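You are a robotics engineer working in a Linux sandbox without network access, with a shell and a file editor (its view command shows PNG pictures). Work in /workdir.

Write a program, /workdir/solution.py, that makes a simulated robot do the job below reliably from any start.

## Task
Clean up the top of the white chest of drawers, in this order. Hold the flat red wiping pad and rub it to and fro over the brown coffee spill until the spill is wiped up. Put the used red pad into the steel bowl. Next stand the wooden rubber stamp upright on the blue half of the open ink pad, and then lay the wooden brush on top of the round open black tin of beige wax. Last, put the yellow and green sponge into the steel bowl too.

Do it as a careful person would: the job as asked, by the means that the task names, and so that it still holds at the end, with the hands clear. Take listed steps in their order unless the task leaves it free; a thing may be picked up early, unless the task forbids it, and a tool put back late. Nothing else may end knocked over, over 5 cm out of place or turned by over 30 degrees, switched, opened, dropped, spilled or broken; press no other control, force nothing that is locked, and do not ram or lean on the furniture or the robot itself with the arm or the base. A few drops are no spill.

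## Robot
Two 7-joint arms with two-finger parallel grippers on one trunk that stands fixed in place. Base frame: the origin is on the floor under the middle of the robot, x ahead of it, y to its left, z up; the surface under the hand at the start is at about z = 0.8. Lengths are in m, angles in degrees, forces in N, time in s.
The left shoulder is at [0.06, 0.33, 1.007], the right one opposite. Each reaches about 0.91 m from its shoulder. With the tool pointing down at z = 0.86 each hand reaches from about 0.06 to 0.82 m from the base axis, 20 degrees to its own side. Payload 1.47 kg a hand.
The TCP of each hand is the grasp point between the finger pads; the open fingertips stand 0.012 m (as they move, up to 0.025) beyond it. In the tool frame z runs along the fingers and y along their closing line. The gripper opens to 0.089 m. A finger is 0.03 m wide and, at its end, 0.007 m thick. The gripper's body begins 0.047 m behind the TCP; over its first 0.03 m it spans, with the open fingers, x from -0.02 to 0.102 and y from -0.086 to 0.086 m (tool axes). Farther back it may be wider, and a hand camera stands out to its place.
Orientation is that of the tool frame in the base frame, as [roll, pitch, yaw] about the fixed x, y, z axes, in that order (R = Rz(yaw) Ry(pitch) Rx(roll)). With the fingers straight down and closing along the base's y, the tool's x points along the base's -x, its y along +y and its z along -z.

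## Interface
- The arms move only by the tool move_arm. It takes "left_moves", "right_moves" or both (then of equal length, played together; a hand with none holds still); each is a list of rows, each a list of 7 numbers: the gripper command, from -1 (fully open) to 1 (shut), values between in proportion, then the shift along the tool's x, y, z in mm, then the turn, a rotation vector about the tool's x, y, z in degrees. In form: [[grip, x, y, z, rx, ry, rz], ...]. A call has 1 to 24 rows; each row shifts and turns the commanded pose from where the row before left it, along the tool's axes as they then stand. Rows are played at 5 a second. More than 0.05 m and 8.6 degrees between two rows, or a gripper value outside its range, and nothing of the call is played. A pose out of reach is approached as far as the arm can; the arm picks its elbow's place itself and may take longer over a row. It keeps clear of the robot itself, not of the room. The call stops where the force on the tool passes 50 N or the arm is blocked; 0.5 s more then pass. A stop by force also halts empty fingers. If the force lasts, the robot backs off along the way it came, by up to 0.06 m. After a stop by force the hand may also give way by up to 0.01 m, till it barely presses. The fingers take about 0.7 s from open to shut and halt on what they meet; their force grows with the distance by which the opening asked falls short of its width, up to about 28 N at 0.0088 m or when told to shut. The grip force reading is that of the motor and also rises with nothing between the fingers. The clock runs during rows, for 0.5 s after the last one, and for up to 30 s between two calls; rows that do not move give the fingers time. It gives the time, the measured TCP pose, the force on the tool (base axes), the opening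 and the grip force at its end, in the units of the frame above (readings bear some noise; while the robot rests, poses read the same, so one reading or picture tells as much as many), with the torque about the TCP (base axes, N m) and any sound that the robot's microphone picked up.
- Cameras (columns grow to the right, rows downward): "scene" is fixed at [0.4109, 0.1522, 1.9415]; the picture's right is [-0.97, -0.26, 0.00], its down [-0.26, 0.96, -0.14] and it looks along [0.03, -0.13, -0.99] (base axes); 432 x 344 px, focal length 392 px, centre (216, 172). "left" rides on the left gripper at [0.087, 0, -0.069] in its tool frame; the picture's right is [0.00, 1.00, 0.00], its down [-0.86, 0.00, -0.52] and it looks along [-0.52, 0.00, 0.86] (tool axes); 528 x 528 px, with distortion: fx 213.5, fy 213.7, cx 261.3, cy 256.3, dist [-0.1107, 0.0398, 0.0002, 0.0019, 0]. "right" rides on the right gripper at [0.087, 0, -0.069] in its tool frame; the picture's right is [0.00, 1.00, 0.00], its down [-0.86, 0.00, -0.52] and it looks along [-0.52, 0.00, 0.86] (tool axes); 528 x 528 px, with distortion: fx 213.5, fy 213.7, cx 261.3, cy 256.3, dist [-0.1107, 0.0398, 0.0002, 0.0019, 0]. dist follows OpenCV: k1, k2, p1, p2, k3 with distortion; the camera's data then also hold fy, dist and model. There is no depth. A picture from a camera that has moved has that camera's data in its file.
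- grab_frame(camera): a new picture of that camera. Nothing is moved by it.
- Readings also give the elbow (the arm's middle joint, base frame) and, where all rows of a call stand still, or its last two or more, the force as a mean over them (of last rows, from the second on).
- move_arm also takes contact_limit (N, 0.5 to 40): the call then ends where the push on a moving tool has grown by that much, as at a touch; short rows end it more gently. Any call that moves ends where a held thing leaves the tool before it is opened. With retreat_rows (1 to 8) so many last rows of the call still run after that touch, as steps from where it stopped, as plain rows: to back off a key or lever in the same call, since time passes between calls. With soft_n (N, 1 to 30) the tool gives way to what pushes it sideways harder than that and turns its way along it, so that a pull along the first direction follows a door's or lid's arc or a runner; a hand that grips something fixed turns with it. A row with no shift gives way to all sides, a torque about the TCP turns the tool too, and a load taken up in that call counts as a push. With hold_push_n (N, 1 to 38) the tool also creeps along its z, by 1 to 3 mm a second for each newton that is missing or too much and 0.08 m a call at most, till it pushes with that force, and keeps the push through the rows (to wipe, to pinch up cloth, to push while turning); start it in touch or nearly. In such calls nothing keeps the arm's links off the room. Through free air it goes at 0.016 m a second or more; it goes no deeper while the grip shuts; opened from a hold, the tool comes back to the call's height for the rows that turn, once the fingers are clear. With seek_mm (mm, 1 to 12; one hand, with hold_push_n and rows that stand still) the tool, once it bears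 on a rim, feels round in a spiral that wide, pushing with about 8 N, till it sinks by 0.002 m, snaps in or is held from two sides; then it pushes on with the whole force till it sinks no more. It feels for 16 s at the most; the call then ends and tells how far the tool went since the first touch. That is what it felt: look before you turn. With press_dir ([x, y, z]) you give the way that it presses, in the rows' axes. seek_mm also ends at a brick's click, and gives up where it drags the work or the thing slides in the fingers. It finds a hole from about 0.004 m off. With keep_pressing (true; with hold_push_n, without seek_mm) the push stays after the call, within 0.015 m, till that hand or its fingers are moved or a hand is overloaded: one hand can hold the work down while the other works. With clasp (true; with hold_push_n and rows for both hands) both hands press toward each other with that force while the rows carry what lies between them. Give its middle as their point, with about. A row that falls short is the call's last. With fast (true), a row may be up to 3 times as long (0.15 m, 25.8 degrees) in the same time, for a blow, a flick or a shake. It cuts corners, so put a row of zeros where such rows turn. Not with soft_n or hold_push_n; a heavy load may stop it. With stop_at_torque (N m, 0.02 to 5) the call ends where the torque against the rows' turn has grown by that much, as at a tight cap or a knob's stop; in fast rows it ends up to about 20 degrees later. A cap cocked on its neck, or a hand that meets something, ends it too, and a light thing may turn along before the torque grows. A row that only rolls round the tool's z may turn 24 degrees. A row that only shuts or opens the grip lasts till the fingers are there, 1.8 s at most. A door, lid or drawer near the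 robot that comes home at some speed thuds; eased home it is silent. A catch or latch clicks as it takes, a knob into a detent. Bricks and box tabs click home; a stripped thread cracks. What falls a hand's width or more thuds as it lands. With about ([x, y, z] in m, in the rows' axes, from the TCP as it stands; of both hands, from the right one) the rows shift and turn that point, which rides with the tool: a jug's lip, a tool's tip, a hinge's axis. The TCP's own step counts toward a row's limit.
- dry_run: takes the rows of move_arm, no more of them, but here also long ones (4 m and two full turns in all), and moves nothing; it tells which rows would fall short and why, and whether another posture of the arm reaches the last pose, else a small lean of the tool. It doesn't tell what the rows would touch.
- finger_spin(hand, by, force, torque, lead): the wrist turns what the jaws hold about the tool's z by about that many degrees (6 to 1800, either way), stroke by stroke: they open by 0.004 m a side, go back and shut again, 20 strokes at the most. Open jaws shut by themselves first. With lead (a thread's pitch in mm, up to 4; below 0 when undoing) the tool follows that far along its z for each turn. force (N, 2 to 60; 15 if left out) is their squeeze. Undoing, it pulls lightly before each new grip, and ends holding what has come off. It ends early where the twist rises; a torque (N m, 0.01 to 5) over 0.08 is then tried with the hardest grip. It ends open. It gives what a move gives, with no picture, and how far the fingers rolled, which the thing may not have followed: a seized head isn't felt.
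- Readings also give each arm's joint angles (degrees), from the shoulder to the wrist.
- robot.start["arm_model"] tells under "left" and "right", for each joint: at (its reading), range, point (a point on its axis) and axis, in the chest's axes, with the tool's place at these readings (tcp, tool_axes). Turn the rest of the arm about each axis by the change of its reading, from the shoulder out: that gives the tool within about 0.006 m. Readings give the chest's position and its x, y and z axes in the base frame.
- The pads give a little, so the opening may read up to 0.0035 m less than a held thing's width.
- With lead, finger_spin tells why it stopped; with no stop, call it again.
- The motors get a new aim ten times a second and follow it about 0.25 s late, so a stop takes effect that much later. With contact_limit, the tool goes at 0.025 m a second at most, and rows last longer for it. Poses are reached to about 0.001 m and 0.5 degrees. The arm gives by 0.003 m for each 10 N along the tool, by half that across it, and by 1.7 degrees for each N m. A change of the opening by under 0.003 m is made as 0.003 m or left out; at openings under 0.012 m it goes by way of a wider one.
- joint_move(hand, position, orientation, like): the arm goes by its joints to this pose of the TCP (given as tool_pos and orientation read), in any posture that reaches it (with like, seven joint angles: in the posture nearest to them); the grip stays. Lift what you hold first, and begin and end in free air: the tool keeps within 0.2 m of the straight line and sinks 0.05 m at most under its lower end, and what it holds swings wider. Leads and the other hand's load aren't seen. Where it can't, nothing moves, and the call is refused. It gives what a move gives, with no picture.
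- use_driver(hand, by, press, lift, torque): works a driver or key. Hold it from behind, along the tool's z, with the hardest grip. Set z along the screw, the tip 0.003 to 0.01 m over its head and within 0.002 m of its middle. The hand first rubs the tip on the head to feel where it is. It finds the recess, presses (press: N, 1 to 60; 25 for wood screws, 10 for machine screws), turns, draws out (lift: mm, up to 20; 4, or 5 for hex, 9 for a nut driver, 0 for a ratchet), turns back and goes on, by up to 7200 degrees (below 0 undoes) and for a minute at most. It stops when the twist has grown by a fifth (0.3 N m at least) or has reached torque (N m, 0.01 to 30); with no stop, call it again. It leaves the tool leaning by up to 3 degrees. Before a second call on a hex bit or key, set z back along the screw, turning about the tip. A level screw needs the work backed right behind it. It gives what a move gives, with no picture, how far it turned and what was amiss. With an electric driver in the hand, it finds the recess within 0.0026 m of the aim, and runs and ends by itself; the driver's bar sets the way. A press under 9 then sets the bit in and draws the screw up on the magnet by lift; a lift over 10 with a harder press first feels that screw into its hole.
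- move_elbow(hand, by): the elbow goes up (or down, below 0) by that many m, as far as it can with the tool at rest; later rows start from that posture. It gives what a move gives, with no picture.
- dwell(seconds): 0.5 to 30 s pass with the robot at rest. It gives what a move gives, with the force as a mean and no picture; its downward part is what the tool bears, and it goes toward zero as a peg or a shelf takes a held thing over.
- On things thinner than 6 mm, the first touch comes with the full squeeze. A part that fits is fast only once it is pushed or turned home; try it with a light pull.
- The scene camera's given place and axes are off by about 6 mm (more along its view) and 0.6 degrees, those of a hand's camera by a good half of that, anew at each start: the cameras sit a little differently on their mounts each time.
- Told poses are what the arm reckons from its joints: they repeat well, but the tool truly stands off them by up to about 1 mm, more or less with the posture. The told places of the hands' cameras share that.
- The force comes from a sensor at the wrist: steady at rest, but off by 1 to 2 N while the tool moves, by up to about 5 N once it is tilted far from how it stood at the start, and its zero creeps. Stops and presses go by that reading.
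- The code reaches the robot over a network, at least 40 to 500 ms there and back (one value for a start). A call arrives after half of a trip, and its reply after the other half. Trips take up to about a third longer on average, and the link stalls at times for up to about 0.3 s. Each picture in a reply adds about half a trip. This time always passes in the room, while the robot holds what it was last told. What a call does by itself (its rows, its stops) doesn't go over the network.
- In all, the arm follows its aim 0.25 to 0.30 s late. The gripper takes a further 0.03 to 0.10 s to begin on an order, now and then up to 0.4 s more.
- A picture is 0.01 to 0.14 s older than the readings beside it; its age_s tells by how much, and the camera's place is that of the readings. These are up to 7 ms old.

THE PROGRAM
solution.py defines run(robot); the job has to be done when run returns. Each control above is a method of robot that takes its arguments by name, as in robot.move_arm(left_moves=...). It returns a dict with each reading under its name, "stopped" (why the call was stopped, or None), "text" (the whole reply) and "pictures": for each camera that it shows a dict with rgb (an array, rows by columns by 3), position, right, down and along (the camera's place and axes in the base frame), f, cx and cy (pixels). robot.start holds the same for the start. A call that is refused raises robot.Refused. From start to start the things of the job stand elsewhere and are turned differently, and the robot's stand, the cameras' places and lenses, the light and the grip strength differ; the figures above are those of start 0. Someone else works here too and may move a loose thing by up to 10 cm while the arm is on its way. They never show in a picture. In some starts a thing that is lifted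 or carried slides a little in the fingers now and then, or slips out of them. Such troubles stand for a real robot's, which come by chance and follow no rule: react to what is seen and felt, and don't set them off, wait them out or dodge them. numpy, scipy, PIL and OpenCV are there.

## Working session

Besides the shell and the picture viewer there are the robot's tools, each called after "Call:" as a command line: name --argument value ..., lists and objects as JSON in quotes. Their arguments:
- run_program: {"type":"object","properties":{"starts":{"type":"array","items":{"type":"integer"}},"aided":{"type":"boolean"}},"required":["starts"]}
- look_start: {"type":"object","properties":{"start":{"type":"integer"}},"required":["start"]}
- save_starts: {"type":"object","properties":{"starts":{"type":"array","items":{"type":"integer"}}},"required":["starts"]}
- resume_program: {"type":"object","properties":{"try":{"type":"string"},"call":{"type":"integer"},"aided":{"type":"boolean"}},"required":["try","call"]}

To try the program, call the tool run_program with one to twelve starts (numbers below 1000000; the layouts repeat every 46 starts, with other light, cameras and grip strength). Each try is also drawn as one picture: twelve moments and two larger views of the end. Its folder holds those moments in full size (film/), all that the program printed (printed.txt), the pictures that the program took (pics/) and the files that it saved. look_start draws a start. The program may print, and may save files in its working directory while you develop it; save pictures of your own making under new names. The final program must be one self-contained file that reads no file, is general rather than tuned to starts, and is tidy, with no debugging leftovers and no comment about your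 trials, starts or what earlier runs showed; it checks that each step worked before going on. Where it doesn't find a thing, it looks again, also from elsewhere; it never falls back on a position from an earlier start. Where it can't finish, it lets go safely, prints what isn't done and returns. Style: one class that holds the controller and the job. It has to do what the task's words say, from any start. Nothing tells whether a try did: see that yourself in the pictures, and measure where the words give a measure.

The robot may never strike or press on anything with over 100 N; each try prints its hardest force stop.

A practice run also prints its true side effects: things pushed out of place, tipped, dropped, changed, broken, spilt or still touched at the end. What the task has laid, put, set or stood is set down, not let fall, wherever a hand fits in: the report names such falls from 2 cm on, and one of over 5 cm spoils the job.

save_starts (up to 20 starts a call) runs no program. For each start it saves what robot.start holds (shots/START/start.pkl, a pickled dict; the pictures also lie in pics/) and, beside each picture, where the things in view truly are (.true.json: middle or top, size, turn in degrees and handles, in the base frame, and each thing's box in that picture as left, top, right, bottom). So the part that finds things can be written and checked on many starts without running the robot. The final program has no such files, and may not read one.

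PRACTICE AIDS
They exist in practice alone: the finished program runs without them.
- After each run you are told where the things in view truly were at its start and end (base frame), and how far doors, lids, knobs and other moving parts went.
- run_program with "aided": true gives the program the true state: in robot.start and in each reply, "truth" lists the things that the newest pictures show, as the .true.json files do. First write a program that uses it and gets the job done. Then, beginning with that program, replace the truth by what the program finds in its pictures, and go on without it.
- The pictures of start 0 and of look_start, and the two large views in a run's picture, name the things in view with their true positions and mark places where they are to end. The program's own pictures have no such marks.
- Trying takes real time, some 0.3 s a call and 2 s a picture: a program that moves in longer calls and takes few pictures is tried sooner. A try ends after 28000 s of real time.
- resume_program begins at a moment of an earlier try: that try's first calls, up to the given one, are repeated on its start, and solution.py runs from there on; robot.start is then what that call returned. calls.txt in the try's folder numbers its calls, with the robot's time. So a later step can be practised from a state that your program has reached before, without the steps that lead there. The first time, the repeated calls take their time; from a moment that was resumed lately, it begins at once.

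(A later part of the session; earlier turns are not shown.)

```bash
cd /workdir && cat src/d_move.py src/e_plan.py
```

```text
    # ------------------------------------------------------------ room to move

    def room(self, centres, radii, steep=1.0, skip=None):
        """The least distance of balls from the furniture and the things.

        Heights are known far better than places, so they may count steep times over.
        """
        x, y, z = np.moveaxis(centres, -1, 0)
        wall = self.front + DEPTH + WALL_GAP
        shelf = np.maximum(wall - SHELF_DEPTH - x, SHELF_HEIGHT - z)
        cabinet = np.maximum(self.right + WIDTH + 0.02 - y, self.front - 0.12 - x)
        room = np.minimum(wall - x, np.minimum(shelf, cabinet)) - radii
        room = np.minimum(room, steep * (z - radii - TOP))
        extent = np.array([[x.min(), y.min()], [x.max(), y.max()]])
        for name, thing in self.things.items():
            if name == skip or norm(thing.at[:2] - thing.at[:2].clip(*extent)) > 0.22:
                continue
            for box in map(prism, placed(thing)):
                aside = beside(box, centres)
                if name == "bowl":
                    aside = 0.9 * np.abs(aside + 0.006 + 0.45 * (box.top - z).clip(0)) - 0.006
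                apart = np.maximum(np.maximum(aside, box.bottom - z) - radii, steep * (z - radii - box.top))
                room = np.minimum(room, apart)
        return room.min(-1)

    def arm_room(self, hand, postures, balls, steep=1.0, skip=None):
        """The room of the whole arm in these postures, also from the other arm."""
        centres, radii = arm_balls(self.arms[hand], postures.reshape(-1, 7), balls)
        centres = centres.astype(np.float32)
        other = "left" if hand == "right" else "right"
        theirs, sizes = arm_balls(self.arms[other], self.joints(other)[None], HAND_BULK)
        squares = (centres ** 2).sum(-1)[..., None] + (theirs[0] ** 2).sum(-1) - 2 * centres @ theirs[0].T
        apart = ((np.sqrt(squares.clip(0)) - sizes).min(-1) - radii).min(-1)
        return np.minimum(apart, self.room(centres, radii, steep, skip)).reshape(postures.shape[:-1])

    def crowding(self, poses, balls, rises=(0, 0.025, 0.06, 0.1), skip=None):
        """A cost for the lack of room round a tool that comes down to these poses."""
        cost = np.zeros(len(poses))
        for rise in rises:
            clear = cost < np.inf
            if clear.any():
                centres = carried(lifted(poses[clear], rise), balls[:, :3]).astype(np.float32)
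                cost[clear] = np.maximum(cost[clear], crowded(self.room(centres, balls[:, 3], 6, skip)))
        return cost

    def strain(self, hand, poses):
        """A cost for poses at the end of the arm's reach or of its wrist's turn."""
        arm = self.arms[hand]
        reach = stretch(arm, poses)
        twist = np.abs(wrap(poses[..., 3] - bearing(poses[..., :3] - arm.shoulder)))
        cost = 12 * (reach - 0.59).clip(0) + 0.4 * (twist / 180) ** 2
        return np.where((reach > 0.638) | (twist > 160), np.inf, cost)

    def route(self, hand, joints, start, goal, balls, loaded):
        """The corners and the last posture of a clear way between two poses, or None."""
        routes = (self.bowed_route(hand, joints, start, goal, balls, loaded, bow) for bow in (0, 0.1, -0.1, 0.2, -0.2))
        return next(filter(None, routes), None)

    def bowed_route(self, hand, joints, start, goal, balls, loaded, bow):
        """The best of a sheaf of ways up, across and down that bend out sideways by the bow."""
        arm = self.arms[hand]
        turn = wrap(goal[3] - start[3])
        turns = [turn, turn - math.copysign(360, turn)] if abs(turn) > 45 else [turn]
        low, high = sorted([start[2], goal[2]])
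        levels = np.r_[np.arange(low, high - 0.02, 0.06), high + np.array([0, 0.025, 0.05, 0.08, 0.12, 0.17, 0.24])]
        level, pull, turn = combinations(levels, [0, 0.08, 0.2], turns)
        first, last = np.tile(start, (len(level), 1)), np.tile(goal, (len(level), 1))
        last[:, 3] = start[3] + turn
        corners = []
        for end in (first, last):
            corner = lifted(end, (level - end[:, 2]).clip(0))
            inward = (arm.shoulder - corner[:, :3]) * [1, 1, 0]
            corners.append(shifted(corner, inward * (pull * (1 - 0.4 / norm(inward)).clip(0) / 0.3)[:, None]))
        up, over = corners
        middle = shifted((up + over) / 2, bow * heading(bearing(over - up) + 90))
        ways = np.concatenate([first[:, None], between(first, up, 5), between(up, middle, 13),
                               between(middle, over, 13), between(over, last, 5)], 1)
        postures, sound = follow(arm, joints, ways)
        room = np.zeros(ways.shape[:2])
        if sound.any():
            room[sound] = self.arm_room(hand, postures[sound], balls)
        least = np.minimum(room[:, [0, -1]].min(1) - 0.002, 0.012)
        tight = (1 - room / (0.028 if loaded else 0.05)).clip(0) ** 2
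        cost = (norm(np.diff(ways[..., :3], axis=1)).sum(1) + 0.001 * np.abs(turn) + 3 * loaded * (level - high).clip(0)
                + 2 * tight.max(1) + 4 * tight.mean(1) + 0.5 * np.abs(postures[:, -1] - easy_posture(arm, goal)).max(1))
        cost[~sound | (room.min(1) < least)] = np.inf
        best = np.argmin(cost)
        if np.isinf(cost[best]):
            return None
        return Record(corners=[up[best], middle[best], over[best], last[best]], joints=postures[best, -1])

    def glide(self, hand, joints, way, balls, skip=None):
        """The last posture along a short way close to things, or None if the arm can't go it."""
        poses = np.concatenate([between(a, b, 5) for a, b in zip(way, way[1:])])
        postures, sound = follow(self.arms[hand], joints, poses[None])
        if sound[0] and self.arm_room(hand, postures, balls, 6, skip).min() > 0.003:
            return postures[0, -1]
        return None

    # ------------------------------------------------------------ moving

    def play(self, hand, rows, **options):
        """Play rows of (shift, turn) with the hand's grip; return why they stopped, or None."""
        stopped = None
        for first in range(0, len(rows), 24):
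            moves = [[self.grip[hand], *map(float, row)] for row in rows[first:first + 24]]
            self.now = self.robot.move_arm(**{f"{hand}_moves": moves}, **options)
            stopped = self.now["stopped"]
            load = self.held[hand]
            if load and not self.holds(hand, load.name):
                self.held[hand] = None
                raise RuntimeError(f"the {load.name} slipped out of the fingers")
            if stopped:
                break
        return stopped

    def rows(self, hand, way, step):
        """Rows that lead through these poses, with a pause where the way bends."""
        rows, here, course = [], self.pose(hand), np.zeros(3)
        for goal in way:
            goal = np.r_[goal[:3], here[3] + wrap(goal[3] - here[3]), goal[4:]]
            shift, turn = goal[:3] - here[:3], np.abs(goal[3:] - here[3:]).sum()
            if rows and norm(shift) < 0.001 and turn < 0.5:
                continue
            if norm(course) > 0.005 and shift @ course < 0.9 * norm(shift) * norm(course):
                rows.append(np.zeros(6))
            poses = np.r_[[here], between(here, goal, math.ceil(max(norm(shift) / step, turn / 8, 1)))]
            axes = frames(poses[:, 3:])
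            shifts = (np.diff(poses[:, :3], axis=0)[:, None] @ axes[:-1])[:, 0]
            turns = Rotation.from_matrix(axes[:-1].transpose(0, 2, 1) @ axes[1:]).as_rotvec(degrees=True)
            rows += list(np.c_[1000 * shifts, turns])
            here, course = goal, shift
        return rows

    def move(self, hand, *way, step=0.03):
        """Go through free air, and make sure that the hand gets there."""
        stopped = self.play(hand, self.rows(hand, way, step))
        error = self.pose(hand) - way[-1]
        if stopped or norm(error[:3]) > 0.008 or np.abs(wrap(error[3:])).max() > 4:
            raise RuntimeError(f"the {hand} hand didn't get where it should: {stopped or 'out of reach'}")

    def feel(self, hand, goal, force=2.5):
        """Creep toward a pose, and tell whether something was in the way."""
        for _ in range(4):
            before = self.pose(hand)
            if not self.play(hand, self.rows(hand, [goal], 0.005), contact_limit=force):
                return False
            if norm(self.pose(hand)[:3] - before[:3]) < 0.003:
                break
        return True

    def set_gap(self, hand, gap):
        self.grip[hand] = 1 - 2 * gap / OPEN
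        self.play(hand, [np.zeros(6)])

    def swing(self, hand, pose):
        """Go to a pose by the joints, into the arm's easiest posture."""
        orientation = Rotation.from_matrix(frames(pose[3:])).as_euler("xyz", degrees=True)
        self.now = self.robot.joint_move(hand=hand, position=pose[:3].tolist(), orientation=orientation.tolist(),
                                         like=np.degrees(easy_posture(self.arms[hand], pose)).tolist())

    def untwist(self, hand):
        """Bring the arm into its easiest posture where the hand is, if there is room for that."""
        joints, pose = self.joints(hand), self.pose(hand)
        easy = easy_posture(self.arms[hand], pose)
        if np.abs(easy - joints).max() > 0.3:
            if self.arm_room(hand, between(joints, easy, 12), self.tool_balls(hand)).min() > 0.04:
                self.swing(hand, pose)

    def take_route(self, hand, goal):
        """Go to a pose if there is a clear way, and tell whether there was."""
        loaded = self.held[hand] is not None
        route = self.route(hand, self.joints(hand), self.pose(hand), goal, self.tool_balls(hand), loaded)
        if route:
            self.move(hand, *route.corners, step=0.028 if loaded else 0.045)
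        return route is not None

    def travel(self, hand, goal):
        """Go to a pose, by way of a roomier one if need be."""
        if self.take_route(hand, goal):
            return
        pose, middle = self.pose(hand), [self.front + 0.17, 0.05 * SIDES[hand], TOP + 0.2]
        for hub in (self.stage(hand, pose), np.r_[middle, pose[3:]], np.r_[middle, 0, 20, 0]):
            if self.take_route(hand, hub):
                self.untwist(hand)
                if self.take_route(hand, goal):
                    return
        raise RuntimeError(f"no clear way for the {hand} hand")

    def stage(self, hand, pose):
        """A pose well over this one and within easy reach."""
        pose = lifted(pose, max(TOP + 0.2 - pose[2], 0))
        inward = (self.arms[hand].shoulder - pose[:3]) * [1, 1, 0]
        return shifted(pose, inward * max(1 - 0.58 / norm(inward), 0) / 2)

    def approach(self, hand, hover, gap):
        """Bring the empty hand to a pose, in an easy posture and with the fingers set."""
        self.grip[hand] = 1 - 2 * gap / OPEN
        route = self.route(hand, self.joints(hand), self.pose(hand), hover, self.tool_balls(hand), False)
        if not route or np.abs(route.joints - easy_posture(self.arms[hand], hover)).max() > 0.5:
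            if self.take_route(hand, self.stage(hand, hover)):
                self.untwist(hand)
        self.travel(hand, hover)

    def park(self, hand):
        park = mirrored(PARK, hand)
        if norm(self.pose(hand)[:3] - park[:3]) > 0.01:
            self.travel(hand, park)
            self.untwist(hand)

    def sight(self, hand, near, name):
        """Look at a thing past what the hand holds, from the best pose round a given one."""
        side, rise = combinations([-90, 90, 180, -135, 135], [0.03, 0.07])
        poses = shifted(lifted(np.tile(near, (len(side), 1)), rise), 0.07 * heading(near[3] + side))
        balls, thing = self.tool_balls(hand), self.things[name]
        marks = lathe((RIM_RADIUS, RIM_HEIGHT)) if name == "bowl" else packed(thing.rest.parts[0], 0.005)[:, :3]
        marks = marks @ thing.axes.T + thing.at
        centres, eyes = carried(poses, balls[:, :3]), carried(poses, CAMERA[None])[:, 0]
        shown = [unhidden(eye, marks, near_eye, balls[:, 3] + 0.003).mean() for eye, near_eye in zip(eyes, centres)]
        cost = (self.strain(hand, poses) + 2 * rise - 3 * np.array(shown) + 2 * norm(poses[:, :3] - self.pose(hand)[:3])
                + np.where(self.room(centres, balls[:, 3]) < 0.022, np.inf, 0))
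        for i in np.argsort(cost)[:min(3, np.isfinite(cost).sum())]:
            route = self.route(hand, self.joints(hand), self.pose(hand), poses[i], balls, True)
            if route and self.route(hand, route.joints, poses[i], near, balls, True):
                self.move(hand, *route.corners, step=0.028)
                break
        views = self.look(hand)
        if name not in self.update(views, [name]) and name not in self.update(views + self.look(*SIDES), [name]):
            if name not in self.update(self.look("scene"), [name]):
                raise RuntimeError(f"can't see the {name}")


    # ------------------------------------------------------------ choosing grasps and releases

    def grasps(self, thing):
        """Poses to grip a thing in, and a cost for each."""
        if thing.name == "pad":
            return self.pinches(thing)
        centre = thing.at + thing.axes @ UP * (KNOB - 0.003 if thing.name == "stamp" else 0.016)
        if thing.name == "stamp" and thing.rest is RESTS["stamp"][0]:
            yaw, tilt = combinations(np.arange(0, 360, 15), [0, 15, 30, 42])
            along = np.zeros(len(yaw))
        elif thing.name == "stamp":
            yaw = bearing(thing.axes @ UP) + np.array([180, 180, 180, 180, 0, 0])
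            tilt, along = np.array([45, 55, 62, 30, -25, -15]), np.zeros(6)
        else:
            ends = 0.03 if thing.name == "brush" else 0.016
            turn, tilt, along = combinations([0, 180], [0, 15, 28, 40, 50], np.linspace(-ends, ends, 5))
            yaw, centre = thing.yaw + turn, np.concatenate(placed(thing)).mean(0)
        points = centre + heading(yaw) * along[:, None]
        lean = np.radians(np.abs(tilt))
        points[:, 2] = np.maximum(points[:, 2], TOP + thing.floor + 0.004 + 0.0243 * np.cos(lean) + 0.015 * np.sin(lean))
        return np.c_[points, yaw, tilt, 0 * yaw], 0.5 * lean ** 2 + 700 * along ** 2

    def pinches(self, pad):
        """Poses with one fingertip on the top beyond an end of the pad and the other on the pad."""
        end, side, across = combinations([0, 180], [-1, 1], [0, -0.012, 0.012, -0.024, 0.024])
        out, sideways = heading(pad.yaw + end), heading(pad.yaw + end + 90)
        points = pad.at + 0.0355 * out + across[:, None] * sideways + 0.021 * UP
        poses = np.c_[points, pad.yaw + end + 90 * side, 0 * side, 3 * side]
        backed = np.minimum(self.inset(points + 0.05 * out), self.inset(points - 0.05 * out))
        return poses, np.where(backed < 0.004, np.inf, 60 * np.abs(across) + 30 * (0.02 - backed).clip(0))

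    def loads(self, thing, grasps):
        """Where a thing is in the tool frame after these grasps.

        The pad's origin is then in its fold, level with the TCP, and its x points to the flap.
        """
        at, axes = np.tile(thing.at, (len(grasps), 1)), np.tile(thing.axes, (len(grasps), 1, 1))
        if thing.name == "pad":
            flap = grasps[:, 3] + 90 * np.sign(grasps[:, 5])
            axes, grasps = attitudes(flap), grasps * [1, 1, 1, 1, 1, 0]
            at = grasps[:, :3] + axes[..., 1] * ((at - grasps[:, :3]) * axes[..., 1]).sum(1, keepdims=True)
        back = frames(grasps[:, 3:]).transpose(0, 2, 1)
        return (back @ (at - grasps[:, :3])[..., None])[..., 0], back @ axes

    def load(self, thing, grasp):
        """A thing as it is held after one grasp."""
        (at,), (axes,) = self.loads(thing, grasp[None])
        parts = [HANGING_PAD] if thing.name == "pad" else SHAPES[thing.name]
        balls = np.concatenate([packed(part, 0.008) for part in parts])
        balls[:, :3] = balls[:, :3] @ axes.T + at
        return Record(name=thing.name, at=at, axes=axes, balls=balls)

    def goal(self, name):
        """The poses that a thing may end its step in, and a cost for each."""
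        target = self.things[TARGETS[name]]
        if name == "stamp":
            turn, slide = combinations(np.arange(0, 360, 15), [0, -0.012, 0.012])
            at, axes = target.at + 0.014 * UP + slide[:, None] * target.axes[:, 0], attitudes(target.yaw + turn)
            cost = 1.2 * np.abs(heading(turn)[:, 1]) + 30 * np.abs(slide)
        elif name == "brush":
            yaw, roll, nearer = combinations(np.arange(0, 360, 10), [0, -11, 11, -22, 22], [0, 0.007, 0.014])
            at = target.at + np.c_[-nearer, 0 * yaw, 0.018 + 0.018 * np.abs(heading(roll)[:, 1])]
            axes, cost = attitudes(yaw, 0, roll), (roll / 16) ** 2 + 50 * nearer
            corners = SHAPES[name][0] @ axes.transpose(0, 2, 1) + at[:, None]
            cost += crowded(self.room(corners, 0.0, 6, target.name))
        elif name == "sponge":
            yaw, pitch, nearer = combinations(np.arange(0, 360, 15), [0, -15, 15, -30, 30], [0, 0.012, 0.024])
            at = target.at + np.c_[-nearer, 0 * yaw, 0.022 + 0.03 * np.abs(heading(pitch)[:, 1])]
            axes, cost = attitudes(yaw, pitch), 0.4 * (pitch / 30) ** 2 + 30 * nearer
        else:
            yaw, roll = combinations(np.arange(0, 360, 15), [0, -12, 12, -24, 24])
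            axes, cost = attitudes(yaw, 0, roll), 0.4 * (roll / 30) ** 2
            at = target.at + 0.098 * UP - axes @ [0.01, 0, 0.04]
        return Record(at=at, axes=axes, cost=cost, target=target.name)

    def free_spots(self, name, near):
        """Poses on the bare top to put a thing down in for a while, and a cost for each."""
        spots = on_top(GRID[::12, ::12][self.inset(GRID[::12, ::12]) > 0.08])
        apart = [beside(prism(part), spots) for other in self.things.values() if other.name != name
                 for part in placed(other)]
        if self.spill is not None and self.spill.any():
            apart.append(beside(prism(on_top(GRID[self.spill])), spots) - 0.03)
        spare = np.min(apart, 0) - norm(np.concatenate(SHAPES[name])[:, :2]).max()
        cost = 4 * norm(spots[:, :2] - near) + 40 * (0.05 - spare).clip(0) + np.where(spare < 0.012, np.inf, 0)
        spot, yaw = combinations(np.argsort(cost)[:12], np.arange(0, 360, 30))
        at = spots[spot] + (WIPE_HEIGHT * UP - 0.025 * heading(yaw)) * (name == "pad")
        return Record(at=at, axes=attitudes(yaw), cost=cost[spot], target=None)

    def releases(self, hand, name, at, axes, goal, costs):
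        """Pairs of a load's index and a pose that brings that load to the goal, the best first."""
        tools = goal.axes @ axes[:, None].transpose(0, 1, 3, 2)
        poses = np.concatenate([goal.at - (tools @ at[:, None, :, None])[..., 0], angles_of(tools)], -1).reshape(-1, 6)
        costs = (costs[:, None] + goal.cost).ravel() + self.strain(hand, poses)
        costs[(np.abs(poses[:, 4]) > 70) | (np.abs(poses[:, 5]) > 35)] = np.inf
        balls = hand_balls(GRIPS[name].release)
        for cost, i in cheapest(costs, lambda some: self.crowding(poses[some], balls, skip=name)):
            yield cost, hand, i // len(goal.cost), poses[i]

    def hover(self, pose, name=None):
        """Where the hand waits over a pose, empty or with this thing."""
        clear = {None: TOP + 0.125, "pad": TOP + RIM_HEIGHT + PAD_HANG + 0.015, "sponge": TOP + RIM_HEIGHT + 0.06}
        if name and beside(prism(placed(self.things["bowl"])[0]), pose[:3]) > 0:
            clear = {"pad": TOP + PAD_HANG + 0.02}
        return lifted(pose, max(clear.get(name, 0) - pose[2], 0.035))

    def deliverable(self, hand, joints, start, release, load):
        """Whether the arm can bring a load from a pose to its release."""
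        hover, balls = self.hover(release, load.name), hand_balls(GRIPS[load.name].release)
        route = self.route(hand, joints, start, hover, np.r_[balls, load.balls], True)
        return route is not None and self.glide(hand, route.joints, [hover, release], balls) is not None

    def plan(self, name, goal, hands, near=None):
        """The hand and grasp that best bring a thing to a goal, or None; near favours a pose."""
        thing = self.things[name]
        grasps, costs = self.grasps(thing)
        balls = hand_balls(GRIPS[name].open)
        costs = costs + self.crowding(grasps, balls, skip=name)
        if near is not None:
            costs += 1.5 * (np.abs(wrap(grasps[:, 3:] - near[3:])).sum(1) / 40).clip(0, 1)
        at, axes = self.loads(thing, grasps)
        options = [self.releases(hand, name, at, axes, goal, costs + self.strain(hand, grasps)) for hand in hands]
        tried, lifts = Counter(), {}
        with self.without(name):
            for _, hand, i, release in heapq.merge(*options, key=lambda option: option[0]):
                hover, lift = self.hover(grasps[i]), self.hover(grasps[i], name)
                if (hand, i) not in lifts:
                    joints = easy_posture(self.arms[hand], hover)
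                    lifts[hand, i] = self.glide(hand, joints, [hover, grasps[i], lift], balls)
                if lifts[hand, i] is not None and tried[hand, i] < 2:
                    if self.deliverable(hand, lifts[hand, i], lift, release, self.load(thing, grasps[i])):
                        return Record(hand=hand, grasp=grasps[i], release=release)
                    tried[hand, i] += 1
                    if sum(tried.values()) > 30:
                        break
        return None

    @contextmanager
    def without(self, name):
        """Leave a thing out of the room for a while."""
        thing = self.things.pop(name)
        try:
            yield
        finally:
            self.things[name] = thing

    def release_pose(self, hand, goal, near=None):
        """The best pose to let go of the hand's load in; near favours a pose."""
        load, pose = self.held[hand], self.pose(hand)
        tools = angles_of(goal.axes @ load.axes.T)
        turn = np.abs(wrap(tools - (pose if near is None else near)[3:])).sum(1)
        goal = Record(at=goal.at, axes=goal.axes, cost=goal.cost + (turn / 600 if near is None else (turn / 30).clip(0, 1)))
        options = self.releases(hand, load.name, load.at[None], load.axes[None], goal, np.zeros(1))
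        for *_, release in itertools.islice(options, 0, 60, 2):
            if self.deliverable(hand, self.joints(hand), pose, release, load):
                return release
        raise RuntimeError(f"no way to set the {load.name} down")

    def stroke(self, hand, dirty):
        """The two ends of the stroke that best wipes these cells, and the cells that it covers."""
        load, cells = self.held[hand], GRID[dirty]
        taken = np.zeros(GRID.shape[:2], bool)
        for thing in self.things.values():
            for part in placed(thing):
                taken |= beside(prism(part), GRID) < 0
        spare = cv2.distanceTransform((~taken).astype(np.uint8), cv2.DIST_L2, 5) * CELL
        footprint = np.stack(combinations(np.linspace(*PAD_SPAN, 12), np.linspace(-PAD_HALF, PAD_HALF, 11), [0]), -1)
        balls, options = hand_balls(self.gap(hand)), []
        for yaw in range(0, 360, 15):
            axes = spin(yaw)
            along, across = (cells @ axes[:2, :2]).T
            stops = np.arange(along.min() - WIPE_SPAN[1] + 0.02, along.max() - WIPE_SPAN[0] - 0.01, 0.005)
            lanes = (across.min() + across.max()) / 2 + np.arange(-0.048, 0.049, 0.008)
            points = on_top(np.stack(np.meshgrid(stops, lanes), -1), WIPE_HEIGHT) @ axes.T
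            tool = axes @ load.axes.T
            poses = np.concatenate([points - tool @ load.at, np.broadcast_to(angles_of(tool), points.shape)], -1)
            under = (((points[..., None, :] + footprint @ axes.T)[..., :2] - ORIGIN) / CELL).round().astype(int)
            room = spare[under[..., 0].clip(0, spare.shape[0] - 1), under[..., 1].clip(0, spare.shape[1] - 1)].min(-1)
            cost = np.where((room > 0.004) & (self.inset(points) > 0.03), self.strain(hand, poses), np.inf)
            cost += 0.6 * (1 - room / 0.015).clip(0)
            clear = np.isfinite(cost)
            if clear.any():
                cost[clear] += self.crowding(poses[clear], balls, (0, 0.04)) / 3
            for lane, row, costs in zip(lanes, poses, cost):
                free = max(np.split(np.arange(len(stops)), np.flatnonzero(np.isinf(costs))), key=len)
                free = free[np.isfinite(costs[free])]
                if len(free) > 6:
                    rub = np.minimum(stops[free[-1]], along - WIPE_SPAN[0]) - np.maximum(stops[free[0]], along - WIPE_SPAN[1])
                    worth = (rub / 0.02).clip(0, 1) * ((WIPE_HALF + 0.004 - np.abs(across - lane)) / 0.012).clip(0, 1)
                    if worth.mean() > 0.05:
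                        options.append((costs[free].max() - 8 * worth.mean(), row[free[0]], row[free[-1]], worth > 0.3))
        for _, near, far, covers in sorted(options, key=lambda option: option[0])[:40:2]:
            hover = self.over_stroke(near, far)
            route = self.route(hand, self.joints(hand), self.pose(hand), hover, self.tool_balls(hand), True)
            if route and self.glide(hand, route.joints, [hover, near, far], balls) is not None:
                covered = dirty.copy()
                covered[dirty] = covers
                return near, far, covered
        raise RuntimeError("the pad can't get at the spill")

    def over_stroke(self, near, far):
        """Where the pad hangs before it is laid down at the near end of a stroke."""
        return shifted(near, 0.06 * heading(bearing(far - near)) + (PAD_HANG + 0.02 - WIPE_HEIGHT) * UP)
```

```bash
cd /workdir && cat src/f_job.py; cat build.sh
```

```text
    # ------------------------------------------------------------ handling things

    def free_hands(self):
        return [hand for hand in SIDES if not self.held[hand]]

    def pick(self, name, goal, plan):
        """Take a thing as planned, following it if it has moved; return the hand that holds it."""
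        hand = plan.hand
        for _ in range(4):
            aimed = plan.grasp
            self.approach(hand, self.hover(aimed), GRIPS[name].open)
            if name not in self.update(self.look(*SIDES)):
                raise RuntimeError(f"the {name} isn't where it was")
            plan = self.plan(name, goal(), [hand], near=aimed)
            if not plan:
                raise RuntimeError(f"the {name} is no longer to be had with the {hand} hand")
            if alike(plan.grasp, aimed):
                break
        thing, grasp = self.things[name], plan.grasp
        self.move(hand, self.hover(grasp), lifted(grasp, 0.045))
        if name == "pad":
            self.pinch(hand, grasp)
        elif self.feel(hand, grasp) and self.pose(hand)[2] > grasp[2] + 0.005:
            raise RuntimeError(f"a finger met something beside the {name}")
        else:
            self.set_gap(hand, GRIPS[name].shut)
        if not self.holds(hand, name):
            raise RuntimeError(f"the grip missed the {name}")
        self.held[hand] = self.load(self.things.pop(name), grasp)
        self.move(hand, self.hover(grasp, thing.name), step=0.015)
        return hand

    def pinch(self, hand, grasp):
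        """Gather an end of the pad into a fold between the fingers, pressing on the top."""
        if not self.feel(hand, lifted(grasp, -0.018), 3) or self.pose(hand)[2] > grasp[2] + 0.01:
            raise RuntimeError("the fingers didn't come down on the pad")
        self.play(hand, np.zeros((2, 6)), hold_push_n=4)
        self.grip[hand] = 1.0
        self.play(hand, np.zeros((3, 6)), hold_push_n=4)

    def put(self, hand, goal):
        """Set the hand's load down at a goal, following its target if that has moved."""
        name, target = self.held[hand].name, goal().target
        release = self.release_pose(hand, goal())
        for _ in range(4):
            if target:
                self.sight(hand, self.hover(release, name), target)
                release = self.release_pose(hand, goal(), near=release)
            self.travel(hand, self.hover(release, name))
            before = goal().at[0]
            self.update(self.look(*SIDES), [target] if target else LOOSE, surely=True)
            if norm(goal().at[0] - before) < 0.015:
                break
            release = self.release_pose(hand, goal())
        self.lower(hand, release, target == "bowl")
        self.let_go(hand)

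    def lower(self, hand, release, into_bowl):
        """Bring the load down until it rests."""
        load = self.held[hand]
        if load.name == "pad":
            flap = frames(release[3:]) @ load.axes[:, 0]
            self.move(hand, shifted(release, 0.04 * flap + 0.055 * UP), step=0.015)
            self.feel(hand, release, 4)
            return
        self.move(hand, lifted(release, 0.035), step=0.015)
        if not self.feel(hand, lifted(release, -0.016 if into_bowl else -0.007)) and not into_bowl:
            self.move(hand, self.hover(release, load.name))
            raise RuntimeError(f"nothing bears the {load.name} there")

    def let_go(self, hand):
        """Open the fingers and take them away from the load."""
        load, pose = self.held[hand], self.pose(hand)
        self.held[hand] = None
        self.set_gap(hand, GRIPS[load.name].release)
        if load.name == "pad":
            self.shed(hand, pose)
        self.move(hand, lifted(pose, 0.03), self.hover(lifted(pose, 0.03)), step=0.015)

    def shed(self, hand, pose):
        """Make sure that the fold of the pad doesn't stay wedged between the open fingers."""
        marks = np.stack(combinations([-0.04, -0.03, -0.02, -0.01], [-0.015, 0, 0.015], [0.0]), -1)
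        for _ in range(4):
            self.move(hand, lifted(pose, 0.06), step=0.015)
            picture = self.robot.grab_frame(camera=hand)["pictures"][hand]
            u, v = pixels(picture, carried(self.pose(hand), marks))
            red, green, _ = picture["rgb"][v.astype(int), u.astype(int)].astype(float).T
            if (red > 1.35 * green).mean() < 0.6:
                return
            self.feel(hand, pose, 4)
            self.play(hand, np.outer([1, -1, -1, 1] * 2, [0, 0, 0, 0, 0, 8]))

    def bring(self, name):
        """Take a thing to its target, or to where that is easier, by way of the bare top."""
        goals = (lambda: self.goal(name), lambda: self.free_spots(name, np.array([self.front + 0.17, 0.0])))
        for goal in goals:
            plan = self.plan(name, goal(), self.free_hands())
            if plan:
                return self.put(self.pick(name, goal, plan), goal)
        self.shove(name, [heading(180.0 + turn) * 0.07 for turn in (0, -25, 25, -50, 50)])

    def shove(self, name, shifts):
        """Slide a thing by the first of these shifts that has room, with shut fingers on it."""
        hand = None
        for _ in range(4):
            before = self.things[name].at
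            hand, start, shift = self.plan_shove(name, shifts, [hand] if hand else self.free_hands())
            self.approach(hand, self.hover(start), 0.0)
            if name not in self.update(self.look(*SIDES)):
                raise RuntimeError(f"the {name} isn't where it was")
            if norm(self.things[name].at - before) < 0.015:
                break
        start = shifted(start, self.things[name].at - before)
        self.move(hand, lifted(start, 0.015))
        if not self.feel(hand, lifted(start, -0.012)):
            raise RuntimeError(f"the fingers missed the {name}")
        down = (frames(start[3:]).T @ -UP).tolist()
        self.play(hand, np.zeros((2, 6)), hold_push_n=6, press_dir=down)
        self.play(hand, self.rows(hand, [shifted(self.pose(hand), shift)], 0.005), hold_push_n=6, press_dir=down)
        self.things[name].at = self.things[name].at + shift
        self.move(hand, self.hover(self.pose(hand)), step=0.015)
        return shift

    def plan_shove(self, name, shifts, hands):
        """The hand, the pose to press on a thing in, and the shift to slide it by."""
        thing, balls = self.things[name], hand_balls(0.0)
        corners = placed(thing)[-1]
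        point = np.r_[corners.mean(0)[:2], corners[:, 2].max()]
        body = np.concatenate([packed(part, 0.004) for part in SHAPES[name]])[:, :3] @ thing.axes.T + thing.at
        body[:, 2] = body[:, 2].clip(TOP + 0.004)
        yaw, tilt = combinations(np.arange(0, 360, 15), [0, 15, 30, 45])
        angles = np.c_[yaw, tilt, 0 * yaw]
        tips = frames(angles) @ [0, 0, finger_reach(0.0)]
        poses = np.c_[point - tips + UP * 0.015 * heading(tilt)[:, 1:2], angles]
        with self.without(name):
            least = min(self.room(body, 0.004, 1e6), 0.008) - 0.002
            for shift in shifts:
                if self.room(body + shift, 0.004, 1e6) < least or self.inset(point + shift) < 0.04:
                    continue
                ends = shifted(poses, np.tile(shift, (len(poses), 1)))
                cost = 2 * np.radians(tilt) ** 2 + self.crowding(poses, balls) + self.crowding(ends, balls)
                options = [(c, hand, i) for hand in hands for i, c in enumerate(cost + self.strain(hand, poses))]
                for c, hand, i in sorted(options)[:8]:
                    way = [self.hover(poses[i]), poses[i], ends[i], self.hover(ends[i])]
                    if c < np.inf and self.glide(hand, easy_posture(self.arms[hand], way[0]), way, balls) is not None:
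                        return hand, poses[i], shift
        raise RuntimeError(f"no way to get at the {name}")

    def recover(self):
        """After a mishap, set down what the hands hold and take them clear."""
        for hand in SIDES:
            pose, load = self.pose(hand), self.held[hand]
            if load:
                try:
                    self.put(hand, lambda: self.free_spots(load.name, pose[:2]))
                except (RuntimeError, self.robot.Refused):
                    if self.held[hand]:
                        self.feel(hand, np.r_[self.pose(hand)[:2], TOP + 0.015, self.pose(hand)[3:]])
                        self.let_go(hand)
            elif pose[2] < TOP + 0.12:
                if self.gap(hand) > 0.002:
                    self.set_gap(hand, min(max(self.gap(hand) + 0.015, OPEN * (1 - self.grip[hand]) / 2), OPEN))
                self.play(hand, self.rows(hand, [self.hover(pose)], 0.015))

    # ------------------------------------------------------------ the steps

    def note_spill(self, views):
        """Add the coffee that these views show to what has to be wiped."""
        wet, _ = self.stain(views, "brown")
        patches = blobs(grown(grown(wet, -0.004), 0.004), 0.0003)
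        if self.spill is None and patches:
            self.spill = self.dirty = patches[0]
        elif self.spill is not None:
            fresh = wet & grown(self.spill, 0.05) & ~grown(self.spill, 0.004)
            fresh = grown(grown(fresh, -0.002), 0.002)
            self.spill, self.dirty = self.spill | fresh, self.dirty | fresh

    def clear_spill(self):
        """Move one thing that would be in the pad's way off the spill; tell if there was one."""
        cells = on_top(GRID[self.dirty])
        for name in ("stamp", "brush", "sponge", "ink pad"):
            boxes = [prism(part) for part in placed(self.things[name])] if name in self.things else []
            apart = min((beside(box, cells).min() for box in boxes), default=1)
            if apart < 0.014 and self.moved[name] < 3:
                self.moved[name] += 1
                if name == "ink pad":
                    shifts = heading(np.arange(0, 360, 15.0)) * 0.024
                    gains = [min(beside(box, cells - shift).min() for box in boxes) for shift in shifts]
                    self.displaced += self.shove(name, shifts[np.argsort(gains)[:-9:-1]])
                    return True
                goal = functools.partial(self.free_spots, name, self.things[name].at[:2])
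                plan = self.plan(name, goal(), self.free_hands())
                if plan:
                    self.put(self.pick(name, goal, plan), goal)
                    return True
        return False

    def wipe(self, hand):
        """Rub the pad to and fro until all of the spill has been covered and none of it shows."""
        for _ in range(TRIES):
            near, far, covered = self.stroke(hand, self.dirty)
            hover = self.over_stroke(near, far)
            self.travel(hand, hover)
            self.move(hand, shifted(hover, -0.035 * UP), shifted(near, 0.01 * UP), step=0.01)
            self.play(hand, np.zeros((2, 6)), hold_push_n=6)
            for _ in range(3):
                near[2] = far[2] = self.pose(hand)[2]
                if self.play(hand, self.rows(hand, [far, near], 0.02), hold_push_n=6):
                    raise RuntimeError("the pad ran into something")
            self.move(hand, np.r_[near[:2], hover[2:]], step=0.015)
            self.dirty = (self.dirty & ~covered) | self.residue(hand)
            if self.dirty.sum() * CELL ** 2 < SPECK:
                self.dirty = None
                return
        raise RuntimeError("some of the spill is left")

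    def residue(self, hand):
        """The coffee that still shows where the spill was."""
        views = self.look(*SIDES)
        self.update(views, surely=True)
        wet, known = self.stain(views, "brown")
        if known[self.spill].mean() < 0.9:
            self.move(hand, shifted(self.pose(hand), np.array([0, 0.1 * SIDES[hand], 0.04])))
            wet, known = self.stain(views + self.look(*SIDES), "brown")
        return wet & grown(self.spill, 0.02)

    def use_pad(self):
        """Wipe up what is left of the spill and put the pad into the bowl."""
        if not self.wiped():
            self.note_spill(self.views)
            if self.spill is None:
                self.note_spill(self.look("scene"))
            if self.spill is None:
                raise RuntimeError("can't find the spill")
            if self.clear_spill():
                return
        goal = functools.partial(self.goal, "pad")
        plan = self.plan("pad", goal(), self.free_hands())
        if not plan:
            self.shove("pad", [heading(turn) * 0.04 for turn in (45.0, 0, 90, -45, 135, -90, 180)])
            return
        hand = self.pick("pad", goal, plan)
        if not self.wiped():
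            self.wipe(hand)
        self.put(hand, goal)

    def wiped(self):
        return self.spill is not None and self.dirty is None

    def done(self, name):
        """Whether a thing was last seen where its step wants it."""
        if TARGETS[name] == "bowl":
            return name in self.in_bowl
        thing, target = self.things.get(name), self.things.get(TARGETS[name])
        if not thing or not target:
            return False
        if name == "stamp":
            return thing.rest is RESTS[name][0] and beside(prism(placed(target, [FELT])[0]), thing.at) < -0.014
        return norm((thing.at - target.at)[:2]) < 0.026

    def step(self, name):
        """Work on the step of one thing until the cameras show it done, or the tries run out."""
        for _ in range(TRIES):
            try:
                self.survey(name, TARGETS[name])
                if self.done(name):
                    return
                if name == "pad":
                    self.use_pad()
                elif norm(self.displaced) > 0.03:
                    self.displaced += self.shove("ink pad", [-self.displaced])
                else:
                    self.bring(name)
            except (RuntimeError, self.robot.Refused) as trouble:
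                print(f"{name}: {trouble}")
                with suppress(RuntimeError, self.robot.Refused):
                    self.recover()

    def begin(self):
        """Find the top of the chest and all that is on it, from the start and from the side."""
        views = [self.view_of(self.now["pictures"][hand]) for hand in SIDES]
        for hand in SIDES:
            self.swing(hand, mirrored(PARK, hand))
        views += self.look(*SIDES)
        self.front, self.right = find_top(views)
        self.top = self.inset(GRID) > 0
        self.update(views, LOOSE[:1] + STANDING + LOOSE[1:])
        self.note_spill(views)

    def work(self):
        self.begin()
        for _ in range(2):
            for name in TARGETS:
                if not self.done(name):
                    self.step(name)
        undone = [f"the {name} isn't at the {target}" for name, target in TARGETS.items() if not self.done(name)]
        if not self.wiped():
            undone.insert(0, "the spill isn't wiped up")
        print("Not done: " + "; ".join(undone) if undone else "All done.")


def run(robot):
    Cleaner(robot).work()
#!/bin/sh
# usage: build.sh [extra files appended for practice]
cd /workdir && cat src/a_geom.py src/b_vision.py src/c_see.py src/d_move.py src/e_plan.py src/f_job.py "$@" > solution.py && python3 -m py_compile solution.py && wc -l solution.py
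```

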